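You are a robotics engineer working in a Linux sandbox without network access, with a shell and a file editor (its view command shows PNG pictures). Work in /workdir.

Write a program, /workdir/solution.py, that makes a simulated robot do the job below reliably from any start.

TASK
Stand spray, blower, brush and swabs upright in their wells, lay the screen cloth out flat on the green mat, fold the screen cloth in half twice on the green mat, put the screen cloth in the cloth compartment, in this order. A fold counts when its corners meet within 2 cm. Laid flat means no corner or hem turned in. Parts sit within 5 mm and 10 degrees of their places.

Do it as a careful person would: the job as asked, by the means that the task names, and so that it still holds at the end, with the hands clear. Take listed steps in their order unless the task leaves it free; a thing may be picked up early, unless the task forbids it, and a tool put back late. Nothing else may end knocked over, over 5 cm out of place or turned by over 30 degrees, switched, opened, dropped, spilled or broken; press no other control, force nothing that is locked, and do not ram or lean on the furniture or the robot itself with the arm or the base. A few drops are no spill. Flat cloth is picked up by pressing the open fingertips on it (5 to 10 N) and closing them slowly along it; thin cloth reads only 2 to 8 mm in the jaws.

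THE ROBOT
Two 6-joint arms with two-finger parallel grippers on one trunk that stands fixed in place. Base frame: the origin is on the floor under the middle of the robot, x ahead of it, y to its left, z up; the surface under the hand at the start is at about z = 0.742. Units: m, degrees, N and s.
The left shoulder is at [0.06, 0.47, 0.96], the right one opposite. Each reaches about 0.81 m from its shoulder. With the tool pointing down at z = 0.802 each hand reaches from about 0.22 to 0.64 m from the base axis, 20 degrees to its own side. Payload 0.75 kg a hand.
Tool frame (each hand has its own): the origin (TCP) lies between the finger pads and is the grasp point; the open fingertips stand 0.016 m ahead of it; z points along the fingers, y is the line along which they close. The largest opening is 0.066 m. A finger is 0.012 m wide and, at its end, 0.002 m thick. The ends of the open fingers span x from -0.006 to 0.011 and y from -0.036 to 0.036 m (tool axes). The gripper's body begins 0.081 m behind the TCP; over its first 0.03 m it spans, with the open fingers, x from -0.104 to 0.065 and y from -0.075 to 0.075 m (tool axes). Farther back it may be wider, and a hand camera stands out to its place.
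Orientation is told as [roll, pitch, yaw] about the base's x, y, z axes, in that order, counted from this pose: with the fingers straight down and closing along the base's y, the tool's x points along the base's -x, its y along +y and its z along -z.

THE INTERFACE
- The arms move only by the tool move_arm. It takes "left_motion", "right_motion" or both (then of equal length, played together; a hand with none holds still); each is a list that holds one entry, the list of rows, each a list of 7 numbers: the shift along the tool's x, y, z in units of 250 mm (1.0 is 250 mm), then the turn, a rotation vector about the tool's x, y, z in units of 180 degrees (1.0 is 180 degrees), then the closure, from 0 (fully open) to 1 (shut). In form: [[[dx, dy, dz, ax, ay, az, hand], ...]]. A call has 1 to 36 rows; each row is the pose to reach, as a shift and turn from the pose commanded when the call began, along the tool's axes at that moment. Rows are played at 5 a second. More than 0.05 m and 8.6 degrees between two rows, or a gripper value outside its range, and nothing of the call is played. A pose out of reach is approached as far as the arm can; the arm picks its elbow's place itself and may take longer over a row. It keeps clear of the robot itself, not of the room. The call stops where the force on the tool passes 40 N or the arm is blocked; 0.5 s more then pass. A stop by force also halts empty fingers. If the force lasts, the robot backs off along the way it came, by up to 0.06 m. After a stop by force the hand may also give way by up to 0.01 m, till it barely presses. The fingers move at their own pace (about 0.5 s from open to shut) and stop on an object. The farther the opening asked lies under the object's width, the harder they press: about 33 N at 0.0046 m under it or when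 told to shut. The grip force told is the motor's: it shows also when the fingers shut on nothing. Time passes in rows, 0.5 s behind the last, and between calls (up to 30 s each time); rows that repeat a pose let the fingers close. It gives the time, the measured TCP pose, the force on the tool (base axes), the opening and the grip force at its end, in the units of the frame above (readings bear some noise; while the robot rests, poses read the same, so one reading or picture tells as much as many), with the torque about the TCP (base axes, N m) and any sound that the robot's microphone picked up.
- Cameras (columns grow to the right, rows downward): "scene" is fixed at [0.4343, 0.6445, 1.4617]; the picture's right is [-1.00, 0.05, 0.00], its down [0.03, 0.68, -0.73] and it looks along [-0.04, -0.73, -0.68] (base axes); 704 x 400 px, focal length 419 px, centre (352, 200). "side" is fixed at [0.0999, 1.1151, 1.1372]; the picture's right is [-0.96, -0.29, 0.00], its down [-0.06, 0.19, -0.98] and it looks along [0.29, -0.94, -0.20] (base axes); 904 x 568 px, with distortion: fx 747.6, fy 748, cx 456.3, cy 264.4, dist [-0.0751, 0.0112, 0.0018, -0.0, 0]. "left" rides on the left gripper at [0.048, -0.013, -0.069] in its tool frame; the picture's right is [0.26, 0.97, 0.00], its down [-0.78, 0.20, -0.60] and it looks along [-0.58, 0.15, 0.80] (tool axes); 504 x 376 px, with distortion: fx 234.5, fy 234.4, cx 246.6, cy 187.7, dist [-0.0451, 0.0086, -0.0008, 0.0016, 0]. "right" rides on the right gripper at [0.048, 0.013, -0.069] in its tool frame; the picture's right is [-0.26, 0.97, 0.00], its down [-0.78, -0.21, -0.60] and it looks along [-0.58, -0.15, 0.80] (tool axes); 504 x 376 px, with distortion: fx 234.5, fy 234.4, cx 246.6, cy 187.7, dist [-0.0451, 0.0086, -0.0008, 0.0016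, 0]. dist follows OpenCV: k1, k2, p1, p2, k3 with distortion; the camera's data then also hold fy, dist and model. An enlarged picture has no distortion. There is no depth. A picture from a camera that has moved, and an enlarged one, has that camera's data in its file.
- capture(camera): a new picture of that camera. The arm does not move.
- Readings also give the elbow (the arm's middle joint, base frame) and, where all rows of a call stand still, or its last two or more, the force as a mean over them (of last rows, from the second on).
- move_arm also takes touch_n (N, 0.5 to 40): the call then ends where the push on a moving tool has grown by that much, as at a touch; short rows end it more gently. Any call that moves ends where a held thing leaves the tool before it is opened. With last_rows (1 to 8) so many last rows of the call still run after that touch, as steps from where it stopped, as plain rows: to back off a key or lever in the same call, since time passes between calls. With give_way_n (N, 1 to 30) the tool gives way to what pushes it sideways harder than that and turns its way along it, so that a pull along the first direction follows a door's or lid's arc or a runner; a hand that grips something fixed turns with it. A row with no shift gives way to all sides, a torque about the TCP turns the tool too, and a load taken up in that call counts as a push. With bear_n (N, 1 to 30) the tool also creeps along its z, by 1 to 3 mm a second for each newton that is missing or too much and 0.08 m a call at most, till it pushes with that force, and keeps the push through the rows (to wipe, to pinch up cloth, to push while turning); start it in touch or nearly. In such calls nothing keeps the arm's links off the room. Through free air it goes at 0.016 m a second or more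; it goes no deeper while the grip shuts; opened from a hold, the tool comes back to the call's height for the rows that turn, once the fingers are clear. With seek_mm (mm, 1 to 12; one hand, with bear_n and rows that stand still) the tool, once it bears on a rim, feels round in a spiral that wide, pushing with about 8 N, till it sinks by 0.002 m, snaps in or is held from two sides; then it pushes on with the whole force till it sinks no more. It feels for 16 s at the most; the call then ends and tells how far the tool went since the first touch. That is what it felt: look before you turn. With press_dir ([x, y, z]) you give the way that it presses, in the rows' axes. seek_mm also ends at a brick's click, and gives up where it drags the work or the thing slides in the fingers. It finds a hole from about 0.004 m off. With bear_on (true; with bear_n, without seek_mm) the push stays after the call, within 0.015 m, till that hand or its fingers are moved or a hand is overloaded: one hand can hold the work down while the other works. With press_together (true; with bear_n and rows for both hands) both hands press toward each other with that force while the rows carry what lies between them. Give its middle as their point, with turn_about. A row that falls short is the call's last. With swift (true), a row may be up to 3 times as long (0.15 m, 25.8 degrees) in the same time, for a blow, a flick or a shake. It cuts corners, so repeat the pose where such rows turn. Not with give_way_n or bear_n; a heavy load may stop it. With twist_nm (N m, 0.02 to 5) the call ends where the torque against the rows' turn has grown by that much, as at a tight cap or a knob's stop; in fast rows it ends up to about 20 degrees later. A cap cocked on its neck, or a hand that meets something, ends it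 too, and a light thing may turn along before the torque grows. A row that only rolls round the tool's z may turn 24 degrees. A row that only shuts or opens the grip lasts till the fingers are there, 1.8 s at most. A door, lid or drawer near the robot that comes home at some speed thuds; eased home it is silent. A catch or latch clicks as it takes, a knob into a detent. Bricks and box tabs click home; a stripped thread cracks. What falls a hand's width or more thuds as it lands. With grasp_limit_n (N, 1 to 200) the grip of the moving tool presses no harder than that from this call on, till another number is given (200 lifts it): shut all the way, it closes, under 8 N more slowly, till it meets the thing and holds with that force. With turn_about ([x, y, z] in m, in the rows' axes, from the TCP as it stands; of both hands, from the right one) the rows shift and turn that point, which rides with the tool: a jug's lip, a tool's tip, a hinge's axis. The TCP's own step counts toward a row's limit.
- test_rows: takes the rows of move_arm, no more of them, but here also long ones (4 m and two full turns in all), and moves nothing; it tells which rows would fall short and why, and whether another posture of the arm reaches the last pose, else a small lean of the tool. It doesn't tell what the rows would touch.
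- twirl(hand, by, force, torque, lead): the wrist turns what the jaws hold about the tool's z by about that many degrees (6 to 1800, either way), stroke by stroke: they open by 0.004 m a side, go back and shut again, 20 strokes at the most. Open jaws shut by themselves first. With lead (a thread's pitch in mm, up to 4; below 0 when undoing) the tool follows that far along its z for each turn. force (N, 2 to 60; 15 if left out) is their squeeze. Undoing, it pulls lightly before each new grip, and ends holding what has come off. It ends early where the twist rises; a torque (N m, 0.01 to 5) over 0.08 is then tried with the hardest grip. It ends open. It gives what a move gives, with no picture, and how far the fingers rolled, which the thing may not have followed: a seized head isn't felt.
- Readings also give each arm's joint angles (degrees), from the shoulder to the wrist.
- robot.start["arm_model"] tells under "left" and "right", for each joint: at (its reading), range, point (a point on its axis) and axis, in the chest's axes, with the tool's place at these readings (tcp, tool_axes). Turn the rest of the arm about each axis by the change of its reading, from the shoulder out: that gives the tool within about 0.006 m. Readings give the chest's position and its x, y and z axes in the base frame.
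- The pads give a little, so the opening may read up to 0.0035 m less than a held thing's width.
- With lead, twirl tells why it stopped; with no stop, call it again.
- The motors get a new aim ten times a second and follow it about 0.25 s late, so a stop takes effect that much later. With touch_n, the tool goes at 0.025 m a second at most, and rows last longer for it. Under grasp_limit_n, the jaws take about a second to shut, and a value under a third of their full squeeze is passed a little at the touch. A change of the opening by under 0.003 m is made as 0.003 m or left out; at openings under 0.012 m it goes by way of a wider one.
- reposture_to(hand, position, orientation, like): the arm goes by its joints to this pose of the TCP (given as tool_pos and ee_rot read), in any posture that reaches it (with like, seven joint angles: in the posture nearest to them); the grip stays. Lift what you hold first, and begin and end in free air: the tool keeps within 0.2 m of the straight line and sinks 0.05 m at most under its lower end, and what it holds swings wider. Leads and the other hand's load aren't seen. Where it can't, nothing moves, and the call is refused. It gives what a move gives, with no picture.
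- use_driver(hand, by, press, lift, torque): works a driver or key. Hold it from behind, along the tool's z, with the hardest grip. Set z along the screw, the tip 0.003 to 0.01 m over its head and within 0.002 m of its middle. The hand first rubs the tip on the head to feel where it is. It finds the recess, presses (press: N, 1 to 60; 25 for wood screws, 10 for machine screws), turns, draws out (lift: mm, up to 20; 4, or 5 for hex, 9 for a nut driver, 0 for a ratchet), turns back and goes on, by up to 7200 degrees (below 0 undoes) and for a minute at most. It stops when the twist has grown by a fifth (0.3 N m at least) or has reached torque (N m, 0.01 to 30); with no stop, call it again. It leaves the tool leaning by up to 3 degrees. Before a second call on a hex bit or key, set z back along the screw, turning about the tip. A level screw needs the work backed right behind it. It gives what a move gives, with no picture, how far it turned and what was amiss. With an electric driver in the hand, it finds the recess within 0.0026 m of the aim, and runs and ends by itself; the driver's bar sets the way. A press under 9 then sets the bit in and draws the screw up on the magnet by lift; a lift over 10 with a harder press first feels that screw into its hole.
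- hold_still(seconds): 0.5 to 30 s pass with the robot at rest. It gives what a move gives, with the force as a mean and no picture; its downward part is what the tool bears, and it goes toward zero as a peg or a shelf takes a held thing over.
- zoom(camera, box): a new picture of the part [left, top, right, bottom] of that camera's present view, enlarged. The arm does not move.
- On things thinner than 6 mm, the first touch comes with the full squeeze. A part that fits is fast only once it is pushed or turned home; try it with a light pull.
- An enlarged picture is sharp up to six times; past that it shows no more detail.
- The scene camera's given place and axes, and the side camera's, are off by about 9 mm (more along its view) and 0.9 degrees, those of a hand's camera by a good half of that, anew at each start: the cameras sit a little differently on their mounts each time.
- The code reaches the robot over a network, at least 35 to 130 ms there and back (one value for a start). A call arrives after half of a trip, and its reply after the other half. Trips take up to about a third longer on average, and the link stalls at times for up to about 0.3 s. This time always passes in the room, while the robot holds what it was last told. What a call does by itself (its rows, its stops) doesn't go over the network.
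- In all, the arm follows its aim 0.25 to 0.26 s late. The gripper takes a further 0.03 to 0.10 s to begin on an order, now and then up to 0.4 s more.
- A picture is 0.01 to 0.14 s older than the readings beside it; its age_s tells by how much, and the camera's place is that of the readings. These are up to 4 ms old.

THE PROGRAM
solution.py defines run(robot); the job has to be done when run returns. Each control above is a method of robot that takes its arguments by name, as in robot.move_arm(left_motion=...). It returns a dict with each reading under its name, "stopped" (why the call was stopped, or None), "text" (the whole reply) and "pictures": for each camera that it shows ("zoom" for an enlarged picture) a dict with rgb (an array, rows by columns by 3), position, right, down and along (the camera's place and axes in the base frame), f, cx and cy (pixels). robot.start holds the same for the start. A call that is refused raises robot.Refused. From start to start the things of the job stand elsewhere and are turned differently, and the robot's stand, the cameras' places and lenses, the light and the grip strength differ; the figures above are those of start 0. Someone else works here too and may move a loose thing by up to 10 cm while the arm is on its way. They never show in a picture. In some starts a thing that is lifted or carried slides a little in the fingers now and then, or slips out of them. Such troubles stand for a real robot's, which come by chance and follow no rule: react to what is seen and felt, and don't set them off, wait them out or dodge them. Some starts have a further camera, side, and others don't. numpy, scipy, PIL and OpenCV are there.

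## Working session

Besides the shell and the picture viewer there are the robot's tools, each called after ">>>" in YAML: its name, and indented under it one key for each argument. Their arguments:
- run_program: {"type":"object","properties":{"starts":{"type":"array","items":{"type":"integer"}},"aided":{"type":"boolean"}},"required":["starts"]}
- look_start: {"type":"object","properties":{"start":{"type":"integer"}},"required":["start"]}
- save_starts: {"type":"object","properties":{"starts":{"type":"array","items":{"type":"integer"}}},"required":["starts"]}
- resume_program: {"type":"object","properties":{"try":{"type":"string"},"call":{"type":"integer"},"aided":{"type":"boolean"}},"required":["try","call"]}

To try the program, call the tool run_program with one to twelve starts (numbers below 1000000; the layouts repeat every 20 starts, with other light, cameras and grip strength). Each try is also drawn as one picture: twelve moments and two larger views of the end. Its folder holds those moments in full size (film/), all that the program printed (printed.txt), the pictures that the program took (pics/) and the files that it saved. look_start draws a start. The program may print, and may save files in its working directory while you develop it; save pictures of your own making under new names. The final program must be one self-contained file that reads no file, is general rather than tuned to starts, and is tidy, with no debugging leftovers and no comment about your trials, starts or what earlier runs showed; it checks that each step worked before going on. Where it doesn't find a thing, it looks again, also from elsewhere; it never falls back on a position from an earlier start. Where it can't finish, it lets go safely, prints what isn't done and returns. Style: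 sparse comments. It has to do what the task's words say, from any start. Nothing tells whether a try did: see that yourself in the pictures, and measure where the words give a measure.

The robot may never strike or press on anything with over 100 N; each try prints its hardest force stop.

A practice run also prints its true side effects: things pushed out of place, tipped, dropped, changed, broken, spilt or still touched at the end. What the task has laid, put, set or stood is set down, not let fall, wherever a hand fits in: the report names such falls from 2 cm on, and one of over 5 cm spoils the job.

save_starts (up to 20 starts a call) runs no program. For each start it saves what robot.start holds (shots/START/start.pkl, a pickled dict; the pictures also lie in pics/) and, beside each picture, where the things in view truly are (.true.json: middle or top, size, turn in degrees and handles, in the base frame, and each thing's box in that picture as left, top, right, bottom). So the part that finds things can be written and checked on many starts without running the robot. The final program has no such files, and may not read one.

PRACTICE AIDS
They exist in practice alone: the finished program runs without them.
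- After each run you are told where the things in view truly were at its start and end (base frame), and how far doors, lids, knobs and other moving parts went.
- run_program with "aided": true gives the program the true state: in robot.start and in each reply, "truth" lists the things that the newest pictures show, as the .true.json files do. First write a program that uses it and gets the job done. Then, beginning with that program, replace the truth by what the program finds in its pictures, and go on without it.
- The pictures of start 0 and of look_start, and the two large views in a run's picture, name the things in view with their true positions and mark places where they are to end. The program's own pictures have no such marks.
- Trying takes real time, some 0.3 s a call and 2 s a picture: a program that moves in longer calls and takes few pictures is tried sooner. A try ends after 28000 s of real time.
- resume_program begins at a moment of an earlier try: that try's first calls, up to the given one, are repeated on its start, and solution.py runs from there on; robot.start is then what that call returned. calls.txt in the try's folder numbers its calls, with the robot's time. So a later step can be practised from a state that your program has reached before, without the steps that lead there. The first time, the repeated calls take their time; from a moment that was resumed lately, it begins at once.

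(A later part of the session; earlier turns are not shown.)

```bash
cd /workdir; cat src/a_geometry.py src/e_sheet.py; cat dev/devtools.py dev/xlib.py
```

```text
"""Packs a cleaning kit: four upright items into their wells, then the cloth, flattened and folded twice."""
import contextlib
import itertools
from collections import namedtuple

import cv2
import numpy as np
from scipy.ndimage import gaussian_filter, map_coordinates
from scipy.optimize import least_squares
from scipy.spatial import cKDTree
from scipy.spatial.transform import Rotation

HANDS = ("left", "right")
TABLE_Z = 0.740
MAT_Z = 0.742
UP = np.array([0.0, 0.0, 1.0])
POINTING_DOWN = np.diag([-1.0, 1.0, -1.0])
JAW = 0.066
TIP = 0.016


class GiveUp(Exception):
    """A step could not be done."""


class Lost(Exception):
    """A thing is not where it should be, on the table or in a hand."""


# ---------------------------------------------------------------- geometry

def norm(v):
    return np.linalg.norm(v, axis=-1)


def unit(v):
    v = np.asarray(v, float)
    return v / np.maximum(norm(v), 1e-12)[..., None]


def rotation(vector):
    return cv2.Rodrigues(np.asarray(vector, float))[0]


def turn_between(a, b):
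    """Rotation vector, in base axes, that takes orientation a to b."""
    return Rotation.from_matrix(b @ a.T).as_rotvec()


def yawed(degrees):
    return rotation(UP * np.radians(degrees))


def facing(heading, lean=0.0, spin=0.0):
    """Fingers down, rolled by spin, then leaning towards the heading."""
    return yawed(heading) @ rotation([0, -np.radians(lean), 0]) @ yawed(spin) @ POINTING_DOWN


def tilt_of(pose):
    """Rotation vector that takes fingers pointing down to those of the pose."""
    axis = np.cross(-UP, pose[1][:, 2])
    return unit(axis) * np.arctan2(norm(axis), -pose[1][2, 2])


def lean_of(pose):
    return np.degrees(norm(tilt_of(pose)))


def raised(pose, height):
    return pose[0] + height * UP, pose[1]


def tip_of(pose):
    return pose[0] + TIP * pose[1][:, 2]


def bearing(v):
    return np.degrees(np.arctan2(v[1], v[0]))


def towards(degrees):
    return np.array([np.cos(np.radians(degrees)), np.sin(np.radians(degrees))])


def wrap(degrees, period=360.0):
    return (degrees + period / 2) % period - period / 2


def at(xy, z):
    return np.array([xy[0], xy[1], z], float)


def left_of(v):
    return np.stack([-v[..., 1], v[..., 0]], -1)


def blobs(mask, least=1):
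    """Connected parts of a mask, largest first."""
    count, labels, stats, _ = cv2.connectedComponentsWithStats(mask.astype(np.uint8))
    order = 1 + np.argsort(-stats[1:, cv2.CC_STAT_AREA])
    return [labels == k for k in order if stats[k, cv2.CC_STAT_AREA] >= least]


def morph(mask, operation, size):
    kernel = cv2.getStructuringElement(cv2.MORPH_ELLIPSE, (size, size))
    return cv2.morphologyEx(mask.astype(np.uint8), operation, kernel) > 0


def sample(image, pixels, outside=np.nan):
    where = np.moveaxis(np.asarray(pixels)[..., ::-1], -1, 0)
    return map_coordinates(image, where, order=1, cval=outside)


class View:
    """A picture and the pose of the camera that took it."""

    def __init__(self, picture):
        self.rgb, self.cache = picture["rgb"], {}
        self.size = np.array(self.rgb.shape[1::-1])
        self.focal = np.array([picture["f"], picture.get("fy", picture["f"])])
        self.centre = np.array([picture["cx"], picture["cy"]]) - 0.5
        self.dist = np.asarray(picture.get("dist", np.zeros(5)), float)
        u, _, v = np.linalg.svd(np.array([picture["right"], picture["down"], picture["along"]]).T)
        self.told = (np.array(picture["position"], float), u @ v)
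        self.position, self.axes = self.told

    def project(self, points, pose=None):
        position, axes = pose or (self.position, self.axes)
        c = (np.asarray(points) - position) @ axes
        depth = np.maximum(c[..., 2], 1e-4)
        x, y = c[..., 0] / depth, c[..., 1] / depth
        k1, k2, p1, p2, k3 = self.dist
        r = np.minimum(x * x + y * y, 3.0)
        s = 1 + r * (k1 + r * (k2 + r * k3))
        near = r < 3.0
        xd = x * s + near * (2 * p1 * x * y + p2 * (r + 2 * x * x))
        yd = y * s + near * (p1 * (r + 2 * y * y) + 2 * p2 * x * y)
        return np.stack([xd, yd], -1) * self.focal + self.centre

    def rays(self, pixels):
        pixels = np.asarray(pixels, float)
        flat = ((pixels - self.centre) / self.focal).reshape(-1, 1, 2)
        flat = cv2.undistortPoints(flat, np.eye(3), self.dist).reshape(pixels.shape)
        return unit(np.concatenate([flat, np.ones(flat.shape[:-1] + (1,))], -1) @ self.axes.T)

    def on_plane(self, pixels, z):
        rays = self.rays(pixels)
        return self.position + rays * ((z - self.position[2]) / np.minimum(rays[..., 2:], -1e-3))

    def scale(self, point):
        """Pixels to the metre at this point."""
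        return self.focal[0] / norm(point - self.position)

    def inside(self, pixels, margin=0):
        return np.all((pixels >= margin) & (pixels <= self.size - 1 - margin), -1)

    def shows(self, points):
        """Whether points are in the picture and not behind an arm or the camera's own fingers."""
        rays = unit(points - self.position)
        free = self.inside(self.project(points), 2)
        for centre, radius in self.balls:
            free &= rays @ (centre - self.position) < np.sqrt(max(norm(centre - self.position) ** 2 - radius ** 2, 0))
        if self.tool is not None:
            eye, rays = (self.position - self.tool[0]) @ self.tool[1], rays @ self.tool[1]
            depth = (points - self.tool[0]) @ self.tool[1][:, 2]
            for back in np.linspace(0, 0.075, 22):
                p = eye + rays * ((TIP + 0.003 - back - eye[2]) / np.maximum(rays[..., 2:], 0.01))
                beyond = abs(p[..., 1]) - self.gap / 2
                free &= ((depth < p[..., 2]) | (abs(p[..., 0] - 0.001) > 0.009 + 0.2 * back)
                         | (beyond < -0.0015) | (beyond > 0.008 + 0.6 * back))
        return free

    def logs(self, blur):
        if blur not in self.cache:
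            self.cache[blur] = cv2.split(np.log(cv2.GaussianBlur(self.rgb.astype(np.float32), (0, 0), blur) + 3))
        return self.cache[blur]

    def colours(self, blur=0.8):
        """Log brightness and the log ratios red/green and blue/green."""
        red, green, blue = self.logs(blur)
        return (red + green + blue) / 3, red - green, blue - green


class Raster:
    """A grid on a level plane, onto which views are warped. Rows run along x, columns along y."""

    def __init__(self, low, high, step):
        self.low, self.step = np.asarray(low, float), step
        self.shape = tuple(np.ceil((np.asarray(high) - self.low) / step).astype(int))
        self.xy = self.low + np.moveaxis(np.indices(self.shape), 0, -1) * step

    def warp(self, view, image, z, outside=0):
        pixels = view.project(np.dstack([self.xy, np.full(self.shape, z)]))
        pixels = np.clip(pixels, -1e4, 1e4).astype(np.float32)
        return cv2.remap(image.astype(np.float32), pixels, None, cv2.INTER_LINEAR, borderValue=[outside] * 3)

    def cells(self, xy):
        """Points as (column, row), the order that OpenCV uses."""
        return ((np.asarray(xy)[..., :2] - self.low) / self.step)[..., ::-1]

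    def points(self, cells):
        return self.low + np.asarray(cells, float)[..., ::-1] * self.step
# ---------------------------------------------------------------- seeing the cloth

CLOTH = 0.294
CLOTH_Z = MAT_Z + 0.001
# How far outside the hem its outline is seen.
HALO = 0.0025
CLEAN = 1.0
# A pinch leaves a crease that would turn a corner up, so it is made this far along a hem, and just inside it.
DEEP = 0.0445
INSET = 0.0175


def yellowness(view):
    """Above 0.5 on the cloth, in its shadows and its sheen too."""
    _, red, blue = view.colours(0.6)
    hue, logs = (red > -0.05) & (red < 0.6), view.logs(0.6)
    chroma, sure = np.exp(logs[0]) - np.exp(logs[2]), hue & (red - blue > 1.0)
    level = np.median(chroma[sure]) if sure.sum() > 50 else np.inf
    return hue * np.maximum((red - blue) / 2.0, 1.2 * chroma / level).clip(0, 1)


class Hold:
    """A place on the cloth's outline, with the way into the cloth."""

    def __init__(self, point, inward=None, flaw=0.0):
        self.point, self.inward, self.flaw = point, inward, flaw

    def spots(self, toward=None):
        return [] if self.inward is None else [(0.0, self.point + 0.007 * self.inward, self.inward)]


class Vertex:
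    """A convex bend of the cloth's outline, with the two edges that leave it."""

    def __init__(self, outline, index):
        self.tip = outline[index]
        self.edges, anchors, runs = [], [], []
        for way in (-1, 1):
            points = outline[(index + way * np.arange(4, len(outline) // 2)) % len(outline)]
            middle = points[:16].mean(0)
            along = np.linalg.svd(points[:16] - middle)[2][0]
            along *= np.sign(along @ (middle - self.tip))
            reach = (points - self.tip) @ along
            astray = abs((points - middle) @ left_of(along)) > 0.004 + 0.1 * reach
            self.edges.append(along)
            anchors.append(middle)
            runs.append(reach[np.argmax(np.r_[astray[1:], True])])
        self.inward = unit(sum(self.edges))
        self.angle = np.degrees(np.arccos(np.clip(self.edges[0] @ self.edges[1], -1, 1)))
        normals = left_of(np.array(self.edges))
        self.normals = normals * np.sign(normals @ self.inward)[:, None]
        self.point = self.tip
        if 50 < self.angle < 130:
            self.point = np.linalg.solve(self.normals, (self.normals * anchors).sum(1))
        self.blunt = norm(self.point - self.tip)
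        self.flaw = abs(self.angle - 90) / 25 + self.blunt / 0.025 + max(0.0, 1 - min(runs) / 0.09)

    def spots(self, toward=None):
        """Places to pinch, as (cost, middle, way of closing); the best closes across the way to the other hand."""
        return [(0.0 if toward is None else 4 * abs(edge @ unit(toward)), self.point + DEEP * edge + INSET * normal, edge)
                for edge, normal in zip(self.edges, self.normals)]


class Sheet:
    """The cloth's outline on the table."""

    def __init__(self, grid, mask, z):
        cells = max(cv2.findContours(mask.astype(np.uint8), cv2.RETR_EXTERNAL, cv2.CHAIN_APPROX_NONE)[0], key=len)
        rough = gaussian_filter(grid.points(cells[:, 0]), (1.2, 0), mode="wrap")
        rough = np.vstack([rough, rough[:1]])
        length = np.r_[0, np.cumsum(norm(np.diff(rough, axis=0)))]
        outline = np.stack([np.interp(np.arange(0, length[-1], 0.002), length, c) for c in rough.T], -1)
        area = (left_of(outline) * np.roll(outline, -1, 0)).sum() / 2
        self.grid, self.mask, self.z = grid, mask, z
        self.outline, self.area = outline[::1 if area > 0 else -1], abs(area)
        self.centre = grid.xy[mask].mean(0)
        self.box = Rectangle.around(self.outline)
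        before = self.outline - np.roll(self.outline, 10, 0)
        after = np.roll(before, -10, 0)
        bend = np.degrees(np.arctan2((left_of(before) * after).sum(1), (before * after).sum(1)))
        self.bend, self.normals = bend, left_of(unit(np.roll(self.outline, -4, 0) - np.roll(self.outline, 4, 0)))
        peaks = (bend > 28) & (bend == np.max([np.roll(bend, k) for k in range(-10, 11)], 0))
        self.vertices = [Vertex(self.outline, k) for k in np.flatnonzero(peaks)]

    def nearest(self, point):
        return min(self.vertices, key=lambda v: norm(v.point - point))

    def holds(self, clear=0.045):
        """The clean corners, and places on smooth stretches of the outline."""
        smooth = (abs(self.bend) < 20) & self.covers(self.outline + 0.032 * self.normals)
        for vertex in self.vertices:
            smooth &= norm(self.outline - vertex.tip) > (clear if vertex.angle < 130 else 0.7 * clear)
        return [v for v in self.vertices if v.flaw < CLEAN] + [
            Hold(self.outline[k], self.normals[k], CLEAN + abs(self.bend[k]) / 40) for k in np.flatnonzero(smooth)[::5]]

    def covers(self, points):
        return sample(np.float32(self.mask), self.grid.cells(points), 0) > 0.5

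    def shift_in(self, view, spot, reach):
        """How far the outline near a spot lies from where it was, by a closer view."""
        near = (norm(self.outline - spot) < 0.07) & view.shows(np.c_[self.outline, np.full(len(self.outline), self.z)])
        tries = np.mgrid[-reach:reach + 1e-4:0.001, -reach:reach + 1e-4:0.001].reshape(2, -1).T
        yellow = cv2.GaussianBlur(np.float32(yellowness(view) > 0.5), (0, 0), 1.5)
        inner, outer = (self.outline[near] + tries[:, None] + step * self.normals[near] for step in (0.0025, -0.0025))
        inner, outer = (sample(yellow, view.project(np.dstack([xy, np.full(xy.shape[:2], self.z)])), 0) for xy in (inner, outer))
        rating = (inner - outer).sum(1) / (near.sum() + 3) - 0.12 * norm(tries) / reach
        log("shift", tries[rating.argmax()], round(rating.max(), 2), near.sum())
        if rating.max() < 0.22:
            raise Lost
        return tries[rating.argmax()]

    def gap_to(self, points):
        return norm(np.asarray(points)[..., None, :] - self.outline).min(-1)

    def corners(self):
        """Where straight lines through its sides meet, as [near, far][right, left]; or None."""
        local, half, lines = self.box.local(self.outline), self.box.size / 2, []
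        for axis, sign in itertools.product((0, 1), (-1, 1)):
            side = local[(sign * local[:, axis] > half[axis] - 0.03) & (abs(local[:, 1 - axis]) < half[1 - axis] - 0.032)]
            if len(side) < 20:
                return None
            slope, offset = np.polyfit(side[:, 1 - axis], side[:, axis], 1)
            lines.append(np.r_[np.roll([1, -slope], axis), offset])
        return self.box.point([[np.linalg.solve([a[:2], b[:2]], [a[2], b[2]]) for b in lines[2:]] for a in lines[:2]])

    def misfit(self, depth, width):
        """How far it is from a full rectangle of this size along x and y: by its sides' lengths, and by their bends."""
        corners = self.corners()
        if corners is None:
            return np.inf, np.inf
        ring = corners.reshape(4, 2)[[0, 2, 3, 1]]
        lengths = norm(np.roll(ring, -1, 0) - ring) - 2 * HALO - (depth, width, depth, width)
        rim = np.linspace(ring, np.roll(ring, -1, 0), 100).reshape(-1, 2)
        gaps = norm(rim[:, None] - self.outline)
        return abs(lengths).max(), max(gaps.min(0).max(), gaps.min(1).max())


def sheet_in(views, z):
    """The cloth where all hand cameras that see a place show it, or None. The scene camera fills in the rest."""
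    grid = Raster((0.12, -0.75), (0.85, 0.55), 0.0015)
    points = np.dstack([grid.xy, np.full(grid.shape, z)])[::3, ::3]
    yellow = np.array([grid.warp(view, yellowness(view), z) > 0.5 for view in views])
    shown = np.array([cv2.resize(view.shows(points).astype(np.uint8), grid.shape[::-1]) > 0 for view in views[:-1]])
    mask = np.where(shown.any(0), (yellow[:-1] | ~shown).all(0), yellow.any(0))
    parts = blobs(morph(mask, cv2.MORPH_CLOSE, 5), 1000)
    return Sheet(grid, parts[0], z) if parts else None


def see_cloth(rig, around, sides=HANDS, distance=0.48, z=CLOTH_Z):
    """Looks at the cloth with these hands, and again from elsewhere if it is not where it was thought."""
    for elsewhere in ((0.38, 0.15), (0.45, -0.15), (0.42, -0.4), (0.55, 0.2), (0.42, 0.0)):
        rig.lift(*sides, height=0.9)
        rig.move(speed=0.22, closures=dict.fromkeys(sides, 0.0),
                 **{side: rig.vantage(side, at(around, z), distance) for side in sides})
        region = at(around, z) + 0.25 * np.array(list(itertools.product((-1, 1), (-1, 1), (0,))))
        views = [rig.look(side) for side in sides] + [rig.look_at("scene", region, 1.0)]
        sheet = sheet_in(views, z)
        if sheet and norm(sheet.centre - around) < 0.13:
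            sheet.views = views
            return sheet
        around = sheet.centre if sheet else np.array(elsewhere)
    raise GiveUp("the cloth was not found")
import pickle, time, os, traceback
np.set_printoptions(linewidth=200, suppress=True, precision=3)
class Spy:
    """dev wrapper: counts calls, keeps truth"""
    def __init__(s, robot, n0=0):
        s._r = robot; s.start = robot.start; s.Refused = robot.Refused; s.n = n0; s.truth = {}; s.time = 0
        s._note(robot.start)
    def _note(s, r):
        for t in r.get('truth') or []: s.truth[t['name']] = t
        s.time = r.get('time_s', s.time)
    def __getattr__(s, name):
        if name.startswith('_'): raise AttributeError(name)
        f = getattr(s._r, name)
        def g(**k):
            s.n += 1
            r = f(**k); s._note(r)
            if r.get('stopped'): log('   [%d] %s stopped: %s' % (s.n, name, r['stopped']))
            odd = [l for l in r['text'].split('\n') if not l.startswith(('left_', 'right_', 'left joints', 'right joints', 'chest', 'time', 'taken', 'stopped')) and 'times;' not in l and 'so far' not in l and 'truth' not in l]
            if odd and name != 'test_rows': log('   [%d] %s note: %s' % (s.n, name, ' | '.join(odd)[:300]))
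            return r
        return g
def checkpoint(name, rig, **things):
    spy = rig.robot; rig.robot = None
    pickle.dump(dict(rig=rig.__dict__ | dict(arms={k: a.__dict__ for k, a in rig.arms.items()}), n=spy.n, start=spy.start,
                     things={k: (type(v).__name__, v.__dict__) for k, v in things.items()}), open(name + '.ckpt', 'wb'))
    rig.robot = spy
    log('CHECKPOINT', name, 'call', spy.n, 'time', spy.time)
def restore(path, robot):
    D = pickle.load(open(path, 'rb'))
    def make(cls, d):
        o = object.__new__(cls); o.__dict__.update(d); return o
    rig = make(Rig, D['rig']); rig.arms = {k: make(Arm, a) for k, a in rig.arms.items()}
    rig.robot = Spy(robot, D['n']); rig.robot.start = D['start']
    return rig, {k: make(globals()[c], d) for k, (c, d) in D['things'].items()}
def save(name, rgb): cv2.imwrite(name, np.ascontiguousarray(rgb[..., ::-1]))

import builtins
T0=time.time()
def log(*a):
    with open('log.txt','a') as f: builtins.print(*a,file=f)
print=log
NOTE=[0]
TN=dict(spray='spray bottle',blower='air blower',brush='dust brush',swabs='swab tube')
def note_item(tag,rig,item,place=None,view=None,rating=None,case=None,well=None):
    t=rig.robot.truth.get(TN[item.name],{}); foot,axis=place or (item.foot,item.axis)
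    if view is not None:
        im=cv2.resize(np.ascontiguousarray(view.rgb),None,fx=2,fy=2,interpolation=cv2.INTER_CUBIC)
        pts=foot+item.edges(foot,axis,view)[0]@upright_to(axis).T
        if case is not None:
            loc,_=case.rims([item],False); pts=np.r_[pts,np.c_[case.point(loc[:,:2]),np.full(len(loc),case.z)]]
        for q in view.project(pts)*2+.5: cv2.circle(im,tuple(np.int32(q.clip(-1e4,1e4)*16).tolist()),12,(255,255,0),-1,cv2.LINE_AA,4)
        save(tag+'_'+item.name+'.png',im)
    log(tag,item.name,'c',rig.robot.n,'t',rig.robot.time,'w',round(time.time()-T0),'foot',(foot*1000).round(1),'axis',axis[:2].round(3),'r',None if rating is None else np.round(rating,2),
        '' if well is None else 'off well %s'%((foot-well)*1000).round(1),'true',t.get('centre'),t.get('tilt'),'gap',[a.gap for a in rig.arms.values()])
def note(name,rig,sheet=None,pts=None,**k):
    """dev: picture and truth of this moment"""
    NOTE[0]+=1; tag='n%02d_%s'%(NOTE[0],name)
    if 'item' in k: return note_item(tag,rig,**k)
    if sheet is None:
        if pts is None: pts=np.array([[x,y,z] for x in (.25,.62) for y in (-.3,.12) for z in (.74,1.05 if name=='hung' else .8)])
        save(tag+'.png',rig.look_at('scene',pts,1.0).rgb)
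    t=rig.robot.truth.get('screen cloth',{})
    if sheet is not None:
        g=Raster((.2,-.57),(.7,.35),.001); c=sheet.centre
        g=Raster(c-[.22,.26],c+[.22,.26],.001)
        pts=np.dstack([g.xy,np.full(g.shape,CLOTH_Z)])
        im=g.warp(sheet.views[-1],sheet.views[-1].rgb,CLOTH_Z)*.6
        for v in sheet.views[-2::-1]:
            m=v.shows(pts[::4,::4]); m=cv2.resize(m.astype(np.uint8),g.shape[::-1])>0; im[m]=g.warp(v,v.rgb,CLOTH_Z)[m]
        im=np.ascontiguousarray(im.clip(0,255).astype(np.uint8)); P=lambda p:tuple(int(round(a)) for a in g.cells(p))
        cv2.polylines(im,[g.cells(sheet.outline).round().astype(np.int32)],True,(255,255,255),1)
        for v in sheet.vertices:
            cv2.circle(im,P(v.point),4,(0,255,255),1); cv2.putText(im,'%.1f'%v.flaw,P(v.point+v.inward*.03),0,.5,(0,0,255),2)
        for k,q in enumerate(t.get('own_corners',[])): cv2.circle(im,P(q),3,(255,0,0),-1)
        cv2.putText(im,tag,(3,15),0,.5,(255,255,255),1)
        save(tag+'.png',im); pickle.dump(([v.__dict__ for v in sheet.views],t),open(tag+'.pkl','wb'))
    log(tag,'c',rig.robot.n,'t',rig.robot.time,'w',round(time.time()-T0),t.get('own_corners'),t.get('lies_open'),quality(t),[a.gap for a in rig.arms.values()],
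        '' if sheet is None else ('area %.3f'%(sheet.area/CLOTH**2),sheet.box.size.round(3).tolist()))
def which_start():
    return int(os.getcwd().split('start')[-1].split('_')[0])
def adopt(robot, ckpt, n0=0):
    """resume anywhere: calibration from a checkpoint, state from robot.start"""
    rig, things = restore(ckpt, robot); rig.robot.n = n0
    rig.take(robot.start)
    for a in rig.arms.values():
        a.wanted = a.joints.copy(); a.goal = a.pose; a.aim = a.forward(a.servo_aim(a.joints, 0))[:2]; a.aim_known = False
        a.closure = 1.0 if a.gap < .012 else float(np.clip(1 - a.gap / JAW, 0, 1))
    return rig, things
def closeup(rig, name, p, side, dist=.17, r=.05):
    rig.lift(side); rig.move(speed=.22, closures={side: 0.0}, **{side: rig.vantage(side, np.array(p, float), dist)})
    save(name + '.png', rig.look_at(side, np.array(p) + r * np.array(list(itertools.product((-1, 1), (-1, 1), (0,)))), 1.0).rgb)
def true_corners(rig): return np.array(rig.robot.truth['screen cloth']['own_corners'])
def quality(t):
    if 'own_corners' not in t: return ''
    c=np.array(t['own_corners']); o=t['lies_open']; r=lambda a:np.round(np.array(a)*1000).astype(int).tolist()
    if o>.85:
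        best=None
        for m in (1,-1):
            q=np.array([[-1,-1],[1,-1],[1,1],[-1,1]])*.147*[1,m]; u,_,v=np.linalg.svd((c[:,:2]-c[:,:2].mean(0)).T@q); e=c[:,:2]-c[:,:2].mean(0)-q@(u@v).T
        return 'FLAT sides %s z %s top %s'%(r(norm(c-np.roll(c,1,0))-.294),r(c[:,2]-.742),r(t['top_z']-.742))
    if .42<o<.62:
        d=sorted((norm(c[i]-c[j]),i,j) for i in range(4) for j in range(i))[:2]
        if d[1][0]<.05: return 'STRIP '+' '.join('%s=%d'%(r((c[i]-c[j])*np.sign(c[i,2]-c[j,2]+1e-6)),l*1000) for l,i,j in d)
    if o<.36 and norm(c[:,None]-c).max()<.07: return 'PACKET max %d %s top %s'%(norm(c[:,None]-c).max()*1000,r(c-at(c.mean(0),.742)),r(t['top_z']-.742))
    return ''
class _Suppress:
    def __init__(s, *k): s.k = k
    def __enter__(s): pass
    def __exit__(s, t, v, tb):
        if t is None or not issubclass(t, s.k): return False
        fr = traceback.extract_tb(tb)
        if fr[0].name == 'work': log('LOST', ['File line %d, in %s' % (f.lineno, f.name) for f in fr][-3:])
        return True
class contextlib: suppress = _Suppress
def any_level(arm,xy,closing,z=CLOTH_Z):
    ps=[p for p in (arm.level(at(xy,z),closing+90),arm.level(at(xy,z),closing-90)) if p]
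    return min(ps,key=lambda p:abs(wrap(arm.yaw(p)-arm.outward(p[0])))+2*lean_of(p)) if ps else None
def slide(rig,side,shift,force,speed=.05):
    a=rig.arms[side]; n=int(np.ceil(norm(shift)/speed*5)); g=a.goal; R=a.aim[1]
    r=rig.follow({side:[(g[0]+at(shift,0)*k/n,g[1]) for k in range(1,n+1)]},relax=False,**(dict(bear_n=force,press_dir=(-R[2]).tolist()) if force else {}))
    a.aim=(at(a.aim[0],a.forward(a.joints)[0][2]),a.aim[1]) if force else a.aim; a.aim_known=False
    log('slide',r,a.pose[0],a.goal[0],rig.reply[side+'_contact_force'])
def peek(rig,name,cam,p,r=.05):
    save(name+'.png',rig.look_at(cam,np.array(p)+r*np.array(list(itertools.product((-1,1),(-1,1),(0,.6)))),1.0).rgb); log(name,true_corners(rig).tolist(),[a.gap for a in rig.arms.values()],rig.robot.time)
def shut(rig,side,force=7,rows=6):
    for k in range(3):
        if not rig.press(side,force,0.0,rows=rows if k==0 else 2): break
    log('shut',side,rig.arms[side].gap)
def forces(rig,tag): log(tag,[(rig.reply[s+'_contact_force'],rig.arms[s].pose[0].round(3).tolist(),rig.arms[s].gap) for s in HANDS],rig.robot.time)
def variant():
    n=int(open('/workdir/tmp/variant').read()); open('/workdir/tmp/variant','w').write(str(n+1)); log('VARIANT',n); return n
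def packer_of(rig,th):
    P=Packer(rig,th['mat'],kit())
    for it in P.items: it.packed=True
    P.set_case(th['case']); return P
def folder_of(rig,mat,P,around=None):
    P.heap=np.zeros((0,3)); D=Folder(Fingers(rig,P.obstacles(None)),mat,P)
    if around is not None: D.around=np.array(around)
    return D
def cornershots(rig,name):
    save(name+'.png',np.hstack([cv2.resize(rig.look_at('scene',c+.035*np.array(list(itertools.product((-1,1),(-1,1),(0,)))),1.0).rgb[:,152:552],(200,200),interpolation=cv2.INTER_AREA) for c in true_corners(rig)]))
def shot(rig, name, c, r=.11, h=.16):
    save(name + '.png', rig.look_at('scene', at(c, .742) + np.array(list(itertools.product((-r, r), (-r, r), (0, h)))), 1.0).rgb)
    if 'side' in rig.robot.start['pictures']:
        v = View(rig.robot.start['pictures']['side']); p = v.project(at(c, .742 + h / 2)); save(name + 's.png', rig.robot.zoom(camera='side', box=[int(a) for a in np.r_[p - [90, 57], p + [90, 57]]])['pictures']['zoom']['rgb'])
    log(name, (true_corners(rig) * 1000).round().astype(int).tolist(), quality(rig.robot.truth['screen cloth']), [a.gap for a in rig.arms.values()])
def P_(tip, axes): return (np.asarray(tip) - TIP * axes[:, 2], axes)
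def around(p,r): return np.asarray(p)+r*np.array(list(itertools.product((-1,1),(-1,1),(0,))))
def cs(rig, tag):
    rig.robot.capture(camera='scene'); c = true_corners(rig); t = tip_of(rig.arms['right'].pose)
    log(tag, 'tip', (t * 1000).round().astype(int).tolist(), 'rel', ((c - at(t, .742)) * 1000).round().astype(int).tolist(), 'max', round(norm(c[:, None] - c).max() * 1000), round(norm(c[:, None, :2] - c[:, :2]).max() * 1000), 'top', round((rig.robot.truth['screen cloth']['top_z'] - .742) * 1000), rig.arms['right'].gap)
def ridge_grab(D, strip, out=.048, high=.029, lift=.08, bias=.002, lean=-26):
    fingers, rig, (left, right) = D.fingers, D.rig, D.rig.arms.values()
    near, far = strip.corners().mean(1); inward = unit(far - near)
    heading, spot = bearing(inward), near + D.margin * inward + bias * left_of(inward)
    pleat = next(filter(left.can, (tipped(at(spot, CLOTH_Z), facing(heading - skew, 35)) for skew in range(0, 13, 2))), None)
    rig.park("right"); fingers.pinch(strip, {"left": Grip(0, pleat, inward)}, 0.046, tries=1); spot = fingers.tip("left")[:2]
    fingers.carry(0.06, left=tipped(at(spot, MAT_Z + lift), pleat[1]))
    ridge = tipped(at(spot + out * inward, MAT_Z + high), facing(heading, lean)); log('can', right.can(ridge))
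    rig.move(speed=0.2, closures={"right": 1 - 0.05 / JAW}, right=tipped(tip_of(ridge) + at(0.07 * inward, 0.08), facing(heading, -16)))
    rig.move(speed=0.1, close=True, right=backed(ridge, 0.04)); rig.settle("right")
    rig.move(speed=0.06, close=True, right=ridge); rig.settle("right")
    shot(rig, 's0', spot + .06 * inward, .09, .05)
    fingers.clasp("right"); rig.jaws({"left": 0.025})
    rig.move(speed=0.1, close=True, left=[backed(left.goal, 0.03), raised(backed(left.goal, 0.03), 0.06)]); rig.park("left")
    return spot, inward
def trailing(frame, x, y, z, pitch):
    return tipped(at(frame.point([x, y]), z), facing(frame.yaw + 90, pitch, -90))
def eye(rig, name):
    v = View(rig.robot.start['pictures']['right']); a = rig.arms['right']; p = v.project(tip_of(a.pose), a.camera(a.pose))
    save(name + '.png', rig.robot.zoom(camera='right', box=[int(x) for x in np.r_[np.clip(p - [170, 127], 0, None), np.clip(p + [170, 127], None, [504, 376])]])['pictures']['zoom']['rgb'])
def sweep(rig, way, shift, to, force=7, rows=8):
    a = rig.arms['right']; position, axes = a.aim; c0 = a.closure; c1 = 1 - to / JAW
    plan = [(a.inverse(position + at(way, 0) * shift * k / rows, axes, a.wanted), c0 + (c1 - c0) * k / rows) for k in range(1, rows + 1)]
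    r = rig.send({'right': plan}, bear_n=force, press_dir=(-UP @ axes).tolist())
    if r: rig.press('right', force, to, rows=2)
    a.aim = (at(a.aim[0], a.forward(a.joints)[0][2]), a.aim[1]); a.goal, a.wanted, a.aim_known = a.pose, a.joints, False
def end_pose(D, edge, way, op, out, tilt):
    return pitched(D.rig.arms['right'].level(at(edge + way * (op / 2 - out), CLOTH_Z), bearing(way) - 90), way, tilt)
def flip(D, tip, stop, yaw, h=.018, rise=.062):
    F = D.fingers; way = unit(stop - tip)
    F.carry(.1, right=[F.pose('right', at(tip + (stop - tip) * (1 - np.cos(a)) / 2, MAT_Z + h + rise * np.sin(a)), yaw) for a in np.radians([25, 50, 75, 100, 125, 150, 180])])
def brush(rig, way, wide=.022):
    rig.jaws({'right': wide}, rows=3); g = rig.arms['right'].goal
    rig.move(speed=.08, right=[(g[0] + at(way, 0) * .03 + .012 * UP, g[1]), (g[0] + at(way, 0) * .06 + .08 * UP, g[1])])
def low_stow(D, case):
    F, rig = D.fingers, D.rig; arm = rig.arms['right']
    packet = D.look(); start, end = packet.corners().mean(0); way = unit(end - start); yaw = bearing(way) - 90
    F.approach(packet, {"right": F.pose("right", at(start + 0.012 * way, MAT_Z), yaw)}, LOOP, 0.006); rig.settle('right'); F.clasp('right')
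    tip = F.tip('right')[:2]; ell = (end - tip) @ way; log('ell', ell); cs(rig, 'grabbed')
    F.carry(.06, right=F.pose('right', at(tip - .005 * way, MAT_Z + .025), yaw)); x = COMPARTMENT[0] + .003
    F.carry(.08, right=[trailing(case, x, y, FLOOR_Z + h, p) for y, h, p in ((.21, .035, 20), (.15, .05, 20), (.09, .052, 20), (.03, .04, 20), (.074 - ell, .03, 10), (.074 - ell, .018, 10))])
    F.release('right', opening=.035); cs(rig, 'released'); shot(rig, 's9', case.point(COMPARTMENT), .1, .04)
```

```bash
cd /workdir; ls runs/082_start84 | head -80 | tr '\n' ' '; echo; sed -n 358,385p runs/082_start84/calls.txt | cut -c1-260; grep -h -A1 "^scooped" runs/082_*/log.txt | grep "^scooped"; python3 dev/sm.py runs/082_* | cut -c1-420
```

```text
cal.ckpt calls.txt film film.png items.ckpt log.txt n01_hover_spray.png n02_held_spray.png n04_hover_spray.png n05_held_spray.png n06_held_spray.png n07_well_spray.png n09_seated_spray.png n10_hover_blower.png n11_held_blower.png n13_hover_blower.png n14_held_blower.png n15_held_blower.png n16_well_blower.png n18_seated_blower.png n19_hover_brush.png n20_held_brush.png n22_hover_brush.png n23_held_brush.png n24_held_brush.png n25_well_brush.png n28_seated_brush.png n29_hover_swabs.png n30_held_swabs.png n32_hover_swabs.png n33_held_swabs.png n34_held_swabs.png n35_well_swabs.png n37_seated_swabs.png n38_look.pkl n38_look.png n39_look.pkl n39_look.png n40_look.pkl n40_look.png n41_hung.png n42_look.pkl n42_look.png n43_hung.png n44_look.pkl n44_look.png n45_look.pkl n45_look.png n46_hung.png n47_look.pkl n47_look.png n48_scooped.png n49_over.png n50_look.pkl n50_look.png n51_scooped.png n52_inside.png n53_seated_spray.png n54_seated_blower.png n55_seated_brush.png n56_seated_swabs.png n57_stowed.pkl n57_stowed.png pics printed.txt solution.py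 
358 660.0 s capture
359 660.1 s capture
360 660.3 s zoom
361 664.3 s move_arm
362 667.1 s move_arm
363 667.2 s capture
364 669.3 s move_arm
365 670.4 s move_arm
366 671.6 s move_arm
367 673.9 s move_arm
368 675.5 s move_arm
369 675.6 s zoom
370 680.5 s move_arm
371 680.6 s zoom
372 682.9 s move_arm
373 686.0 s move_arm
374 686.9 s reposture_to
375 688.3 s move_arm
376 689.3 s move_arm
377 693.0 s move_arm
378 693.1 s capture
379 693.2 s capture
380 693.3 s zoom
381 697.5 s move_arm
382 697.6 s capture
383 704.0 s move_arm
384 704.1 s capture
385 706.1 s move_arm
scooped 0.0054 0.02458581714059175
scooped 0.009 0.020250166316165028
scooped 0.0051 0.027036177043593648
scooped 0.0091 0.02167057283941416
scooped 0.0026 0.02239910455366093
scooped 0.0083 0.022921020502143803
scooped 0.0068 0.02694392573738713
scooped 0.0082 0.022594553640091903
scooped 0.0032 0.026512530284990024
scooped 0.0038 0.024439865984524387
scooped 0.004 0.024975007307597445
scooped 0.0024 0.024071065113802175
scooped 0.0032 0.026390764373229708
scooped 0.0048 0.0247525241527967
scooped 0.0044 0.028913838381142355
scooped 0.0078 0.02199913400066977
scooped 0.0026 0.026991647267430363
scooped 0.0039 0.024739052533492255
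scooped 0.0068 0.025851985339464336
scooped 0.0092 0.021489415015240376
scooped 0.0031 0.024779700696861747
scooped 0.0029 0.035401311058559634
84 .19 D p7.2 .35 D p2 .42 W340 p2 .73 p2/2 
   n44 c321 .88 F[-39,0,-42,-3]z[3,1,1,1] 
   n45 c335 1.0 F[2,1,-1,-7]z[4,1,1,1] m11,5 p2/2 
   n47 c360 .52 STRIP 5,6 S5.4@24 
   n50 c380 .27 PK17 [[1,4,14],[-5,-6,1],[-1,-4,2],[4,7,5]] S9.0@20 
   n57 c402 .26 PK17 [[6,-10,12],[-4,2,3],[-2,4,4],[-1,5,9]] The kit is packed.
85 .2 D p2 .43 D p2 .45 D p3 .4 W367 p2 .6 p2/2 
   n45 c346 .99 F[-7,1,1,-12]z[1,1,8,25] m8,6 p2/2 
   n47 c373 .52 STRIP 6,28 S5.1@27 ! 
   n50 c393 .26 PK49 [[-7,-8,47],[13,2,2],[13,3,9],[-19,2,5]] S9.1@21 
   n57 c413 .26 PK15 [[0,-8,16],[0,1,4],[1,2,9],[-2,5,10]] The kit is packed.
86 .23 D p4.6 .37 D p2 .54 W356 p2 .53 p2/2 .83 p2/2 
   n46 c362 1.0 F[-1,2,3,-6]z[4,4,1,11] m5,5 p2/2 
   n48 c389 .51 STRIP 1,13 S2.6@22 
   n51 c411 .28 PK29 [[4,-9,1],[-12,4,15],[4,17,1],[4,-12,4]] S8.3@22 
   n58 c437 .26 PK21 [[4,0,3],[-8,-7,19],[0,9,12],[4,-3,8]] The kit is packed.
87 .26 D p2 .57 W358 p2 .53 p2/2 .83 p2/2 
   n44 c320 1.0 F[1,-10,0,1]z[1,3,1,8] m7,8 p2/2 
   n46 c345 .52 STRIP 4,9 S6.8@26 
   n49 c365 .27 PK16 [[0,-6,3],[2,6,13],[1,3,13],[-2,-4,1]] S8.2@22 
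   n56 c384 .26 PK16 [[-2,2,6],[-2,3,15],[6,-9,8],[-3,5,3]] The kit is packed.
88 .2 D p2 .35 D p3.1 .37 D p2 .34 W358 p2 .46 p2/2 
   n44 c336 .91 F[-91,-12,-41,-35]z[2,-1,-1,5] p2/2 .82 p2/2 
   n48 c393 .92 F[0,-7,-44,1]z[1,12,1,3] 
   n49 c408 1.0 F[0,-4,-2,0]z[2,10,1,4] m8,4 p2/2 
   n51 c435 .51 STRIP 4,11 S3.2@26 
   n54 c455 .28 PK29 [[3,16,2],[1,-14,3],[2,-10,1],[-5,7,10]] S3.8@24 
   n61 c477 .25 PK24 [[1,14,10],[2,-10,5],[1,-3,3],[-3,-2,12]] The kit is packed.
89 .23 D p2 .28 D p2 .29 D p2 .32 D p3 .37 W313 p2 .5 p2/2 
   n45 c379 .97 F[-1,-10,0,-7]z[8,1,1,1] m15,14 p2/2 
   n47 c404 .89 F[-77,-3,-20,-2]z[10,-1,-1,1] p2/2 
   n49 c437 .96 F[-35,-2,1,-11]z[7,1,1,1] m19,15 
   n50 c455 .98 F[-21,-2,-2,-17]z[7,1,2,1] m5,9 p2/2 
   n52 c481 .5 STRIP 3,17 S4.0@24 
   n55 c502 .28 PK28 [[-6,11,15],[6,-11,1],[5,-9,2],[-4,9,16]] S2.4@24 
   n62 c525 .28 PK24 [[4,-7,21],[2,-3,3],[3,-4,5],[-8,14,15]] 
   n63 c529 .28 PK24 [[4,-7,21],[2,-3,3],[3,-4,5],[-8,14,15]] D p2 .34 D p0 p2 Stopped: the cloth cou
90 .2 D p3.4 .34 W279 .35 W285 .36 D p3.6 .36 W338 p2 .82 p2/2 
   n45 c319 .94 F[1,2,-5,-39]z[5,1,1,1] 
   n46 c333 .98 F[2,1,-10,-1]z[6,1,1,3] m13,11 p2/2 
   n48 c363 .99 F[1,0,-5,3]z[6,2,1,3] m9,5 p2/2 
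   n50 c388 .51 STRIP 11,24 S3.2@26 
   n53 c408 .27 PK42 [[1,-2,6],[5,19,1],[1,4,1],[-6,-22,1]] S4.8@24 
   n60 c427 .27 PK17 [[5,-2,6],[6,8,3],[-6,-1,3],[-5,-6,3]] The kit is packed.
91 .27 D p2 .46 W336 p2 .61 p2/3 
   n46 c314 1.0 F[1,-4,-10,-1]z[1,14,3,1] m10,5 p2.4/3.1 
   n48 c343 .52 STRIP 5,17 S4.4@28 
   n51 c363 .26 PK13 [[-3,2,13],[4,4,1],[1,-3,2],[-2,-4,1]] S7.8@21 
   n58 c382 .26 PK15 [[3,-10,11],[2,5,6],[-2,3,5],[-3,3,3]] The kit is packed.
92 .2 D p9.1 .33 W339 p3 .51 p2/2 
   n45 c316 .92 F[-95,-1,-6,-24]z[3,1,1,1] p2/2 
   n47 c350 .88 F[-42,3,-24,-2]z[1,1,1,4] 
   n48 c368 1.0 F[2,2,2,-5]z[4,1,1,3] m10,4 p2/2 
   n50 c395 .53 STRIP 6,9 S2.6@26 ! 
   n53 c417 .28 PK33 [[-7,-3,1],[2,-8,6],[4,22,1],[0,-11,1]] S3.9@24 
   n60 c436 .27 PK47 [[-5,5,3],[9,-20,9],[-4,25,3],[1,-9,5]] The kit is packed.
93 LOST:check_grip LOST:step LOST:step LOST:step LOST:step LOST:step LOST:step LOST:step LOST:step LOST:step LOST:step LOST:step Stopped: the blower co
94 .23 D p3.1 .49 D p2 .43 W341 p0 p2 .64 p2/2 
   n44 c327 .91 F[-50,-8,-7,-2]z[3,10,1,9] 
   n45 c342 .98 F[-5,-17,-6,-5]z[2,10,1,9] m13,11 p2/2 
   n47 c375 .93 F[-51,-5,-4,-1]z[1,10,1,8] 
   n48 c390 .98 F[-6,-11,-7,-2]z[2,10,1,9] m10,9 p2/2 
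   n50 c418 .52 STRIP 7,16 S6.8@25 
   n53 c441 .26 PK13 [[3,-1,2],[-1,1,2],[1,2,13],[-3,-4,1]] BLOCKED ! LOST:approach>shift_in BLOCKED ! BLOCKED 
   n54 c467 .26 PK13 [[3,-1,2],[-1,1,2],[1,2,13],[-3,-4,1]] BLOCKED LOST:approach>shift_in 
   n55 c479 .26 PK13 [[3,-1,2],[-1,1,2],[1,2,13],[-3,-4,1]] S9.2@21 
   n62 c499 .26 PK17 [[0,4,4],[0,3,6],[4,-9,13],[-5,2,3]] The kit is packed.
95 .2 D p3.9 .36 D p2 .53 W364 p2 .53 p2/3 
   n44 c331 .86 F[0,-43,0,-37]z[2,6,1,2] 
   n45 c348 .98 F[0,-3,-11,-1]z[4,7,1,3] m11,5 p2/2 
   n47 c376 .52 STRIP 5,13 S3.1@24 ! FORCE 
   n50 c402 .28 PK23 [[-5,1,12],[3,14,1],[3,-5,2],[0,-9,1]] BLOCKED ! BLOCKED BLOCKED ! S2.9@35 
   n57 c440 .26 PK16 [[-3,-3,13],[1,10,3],[2,-4,4],[-1,-2,3]] The kit is packed.
```

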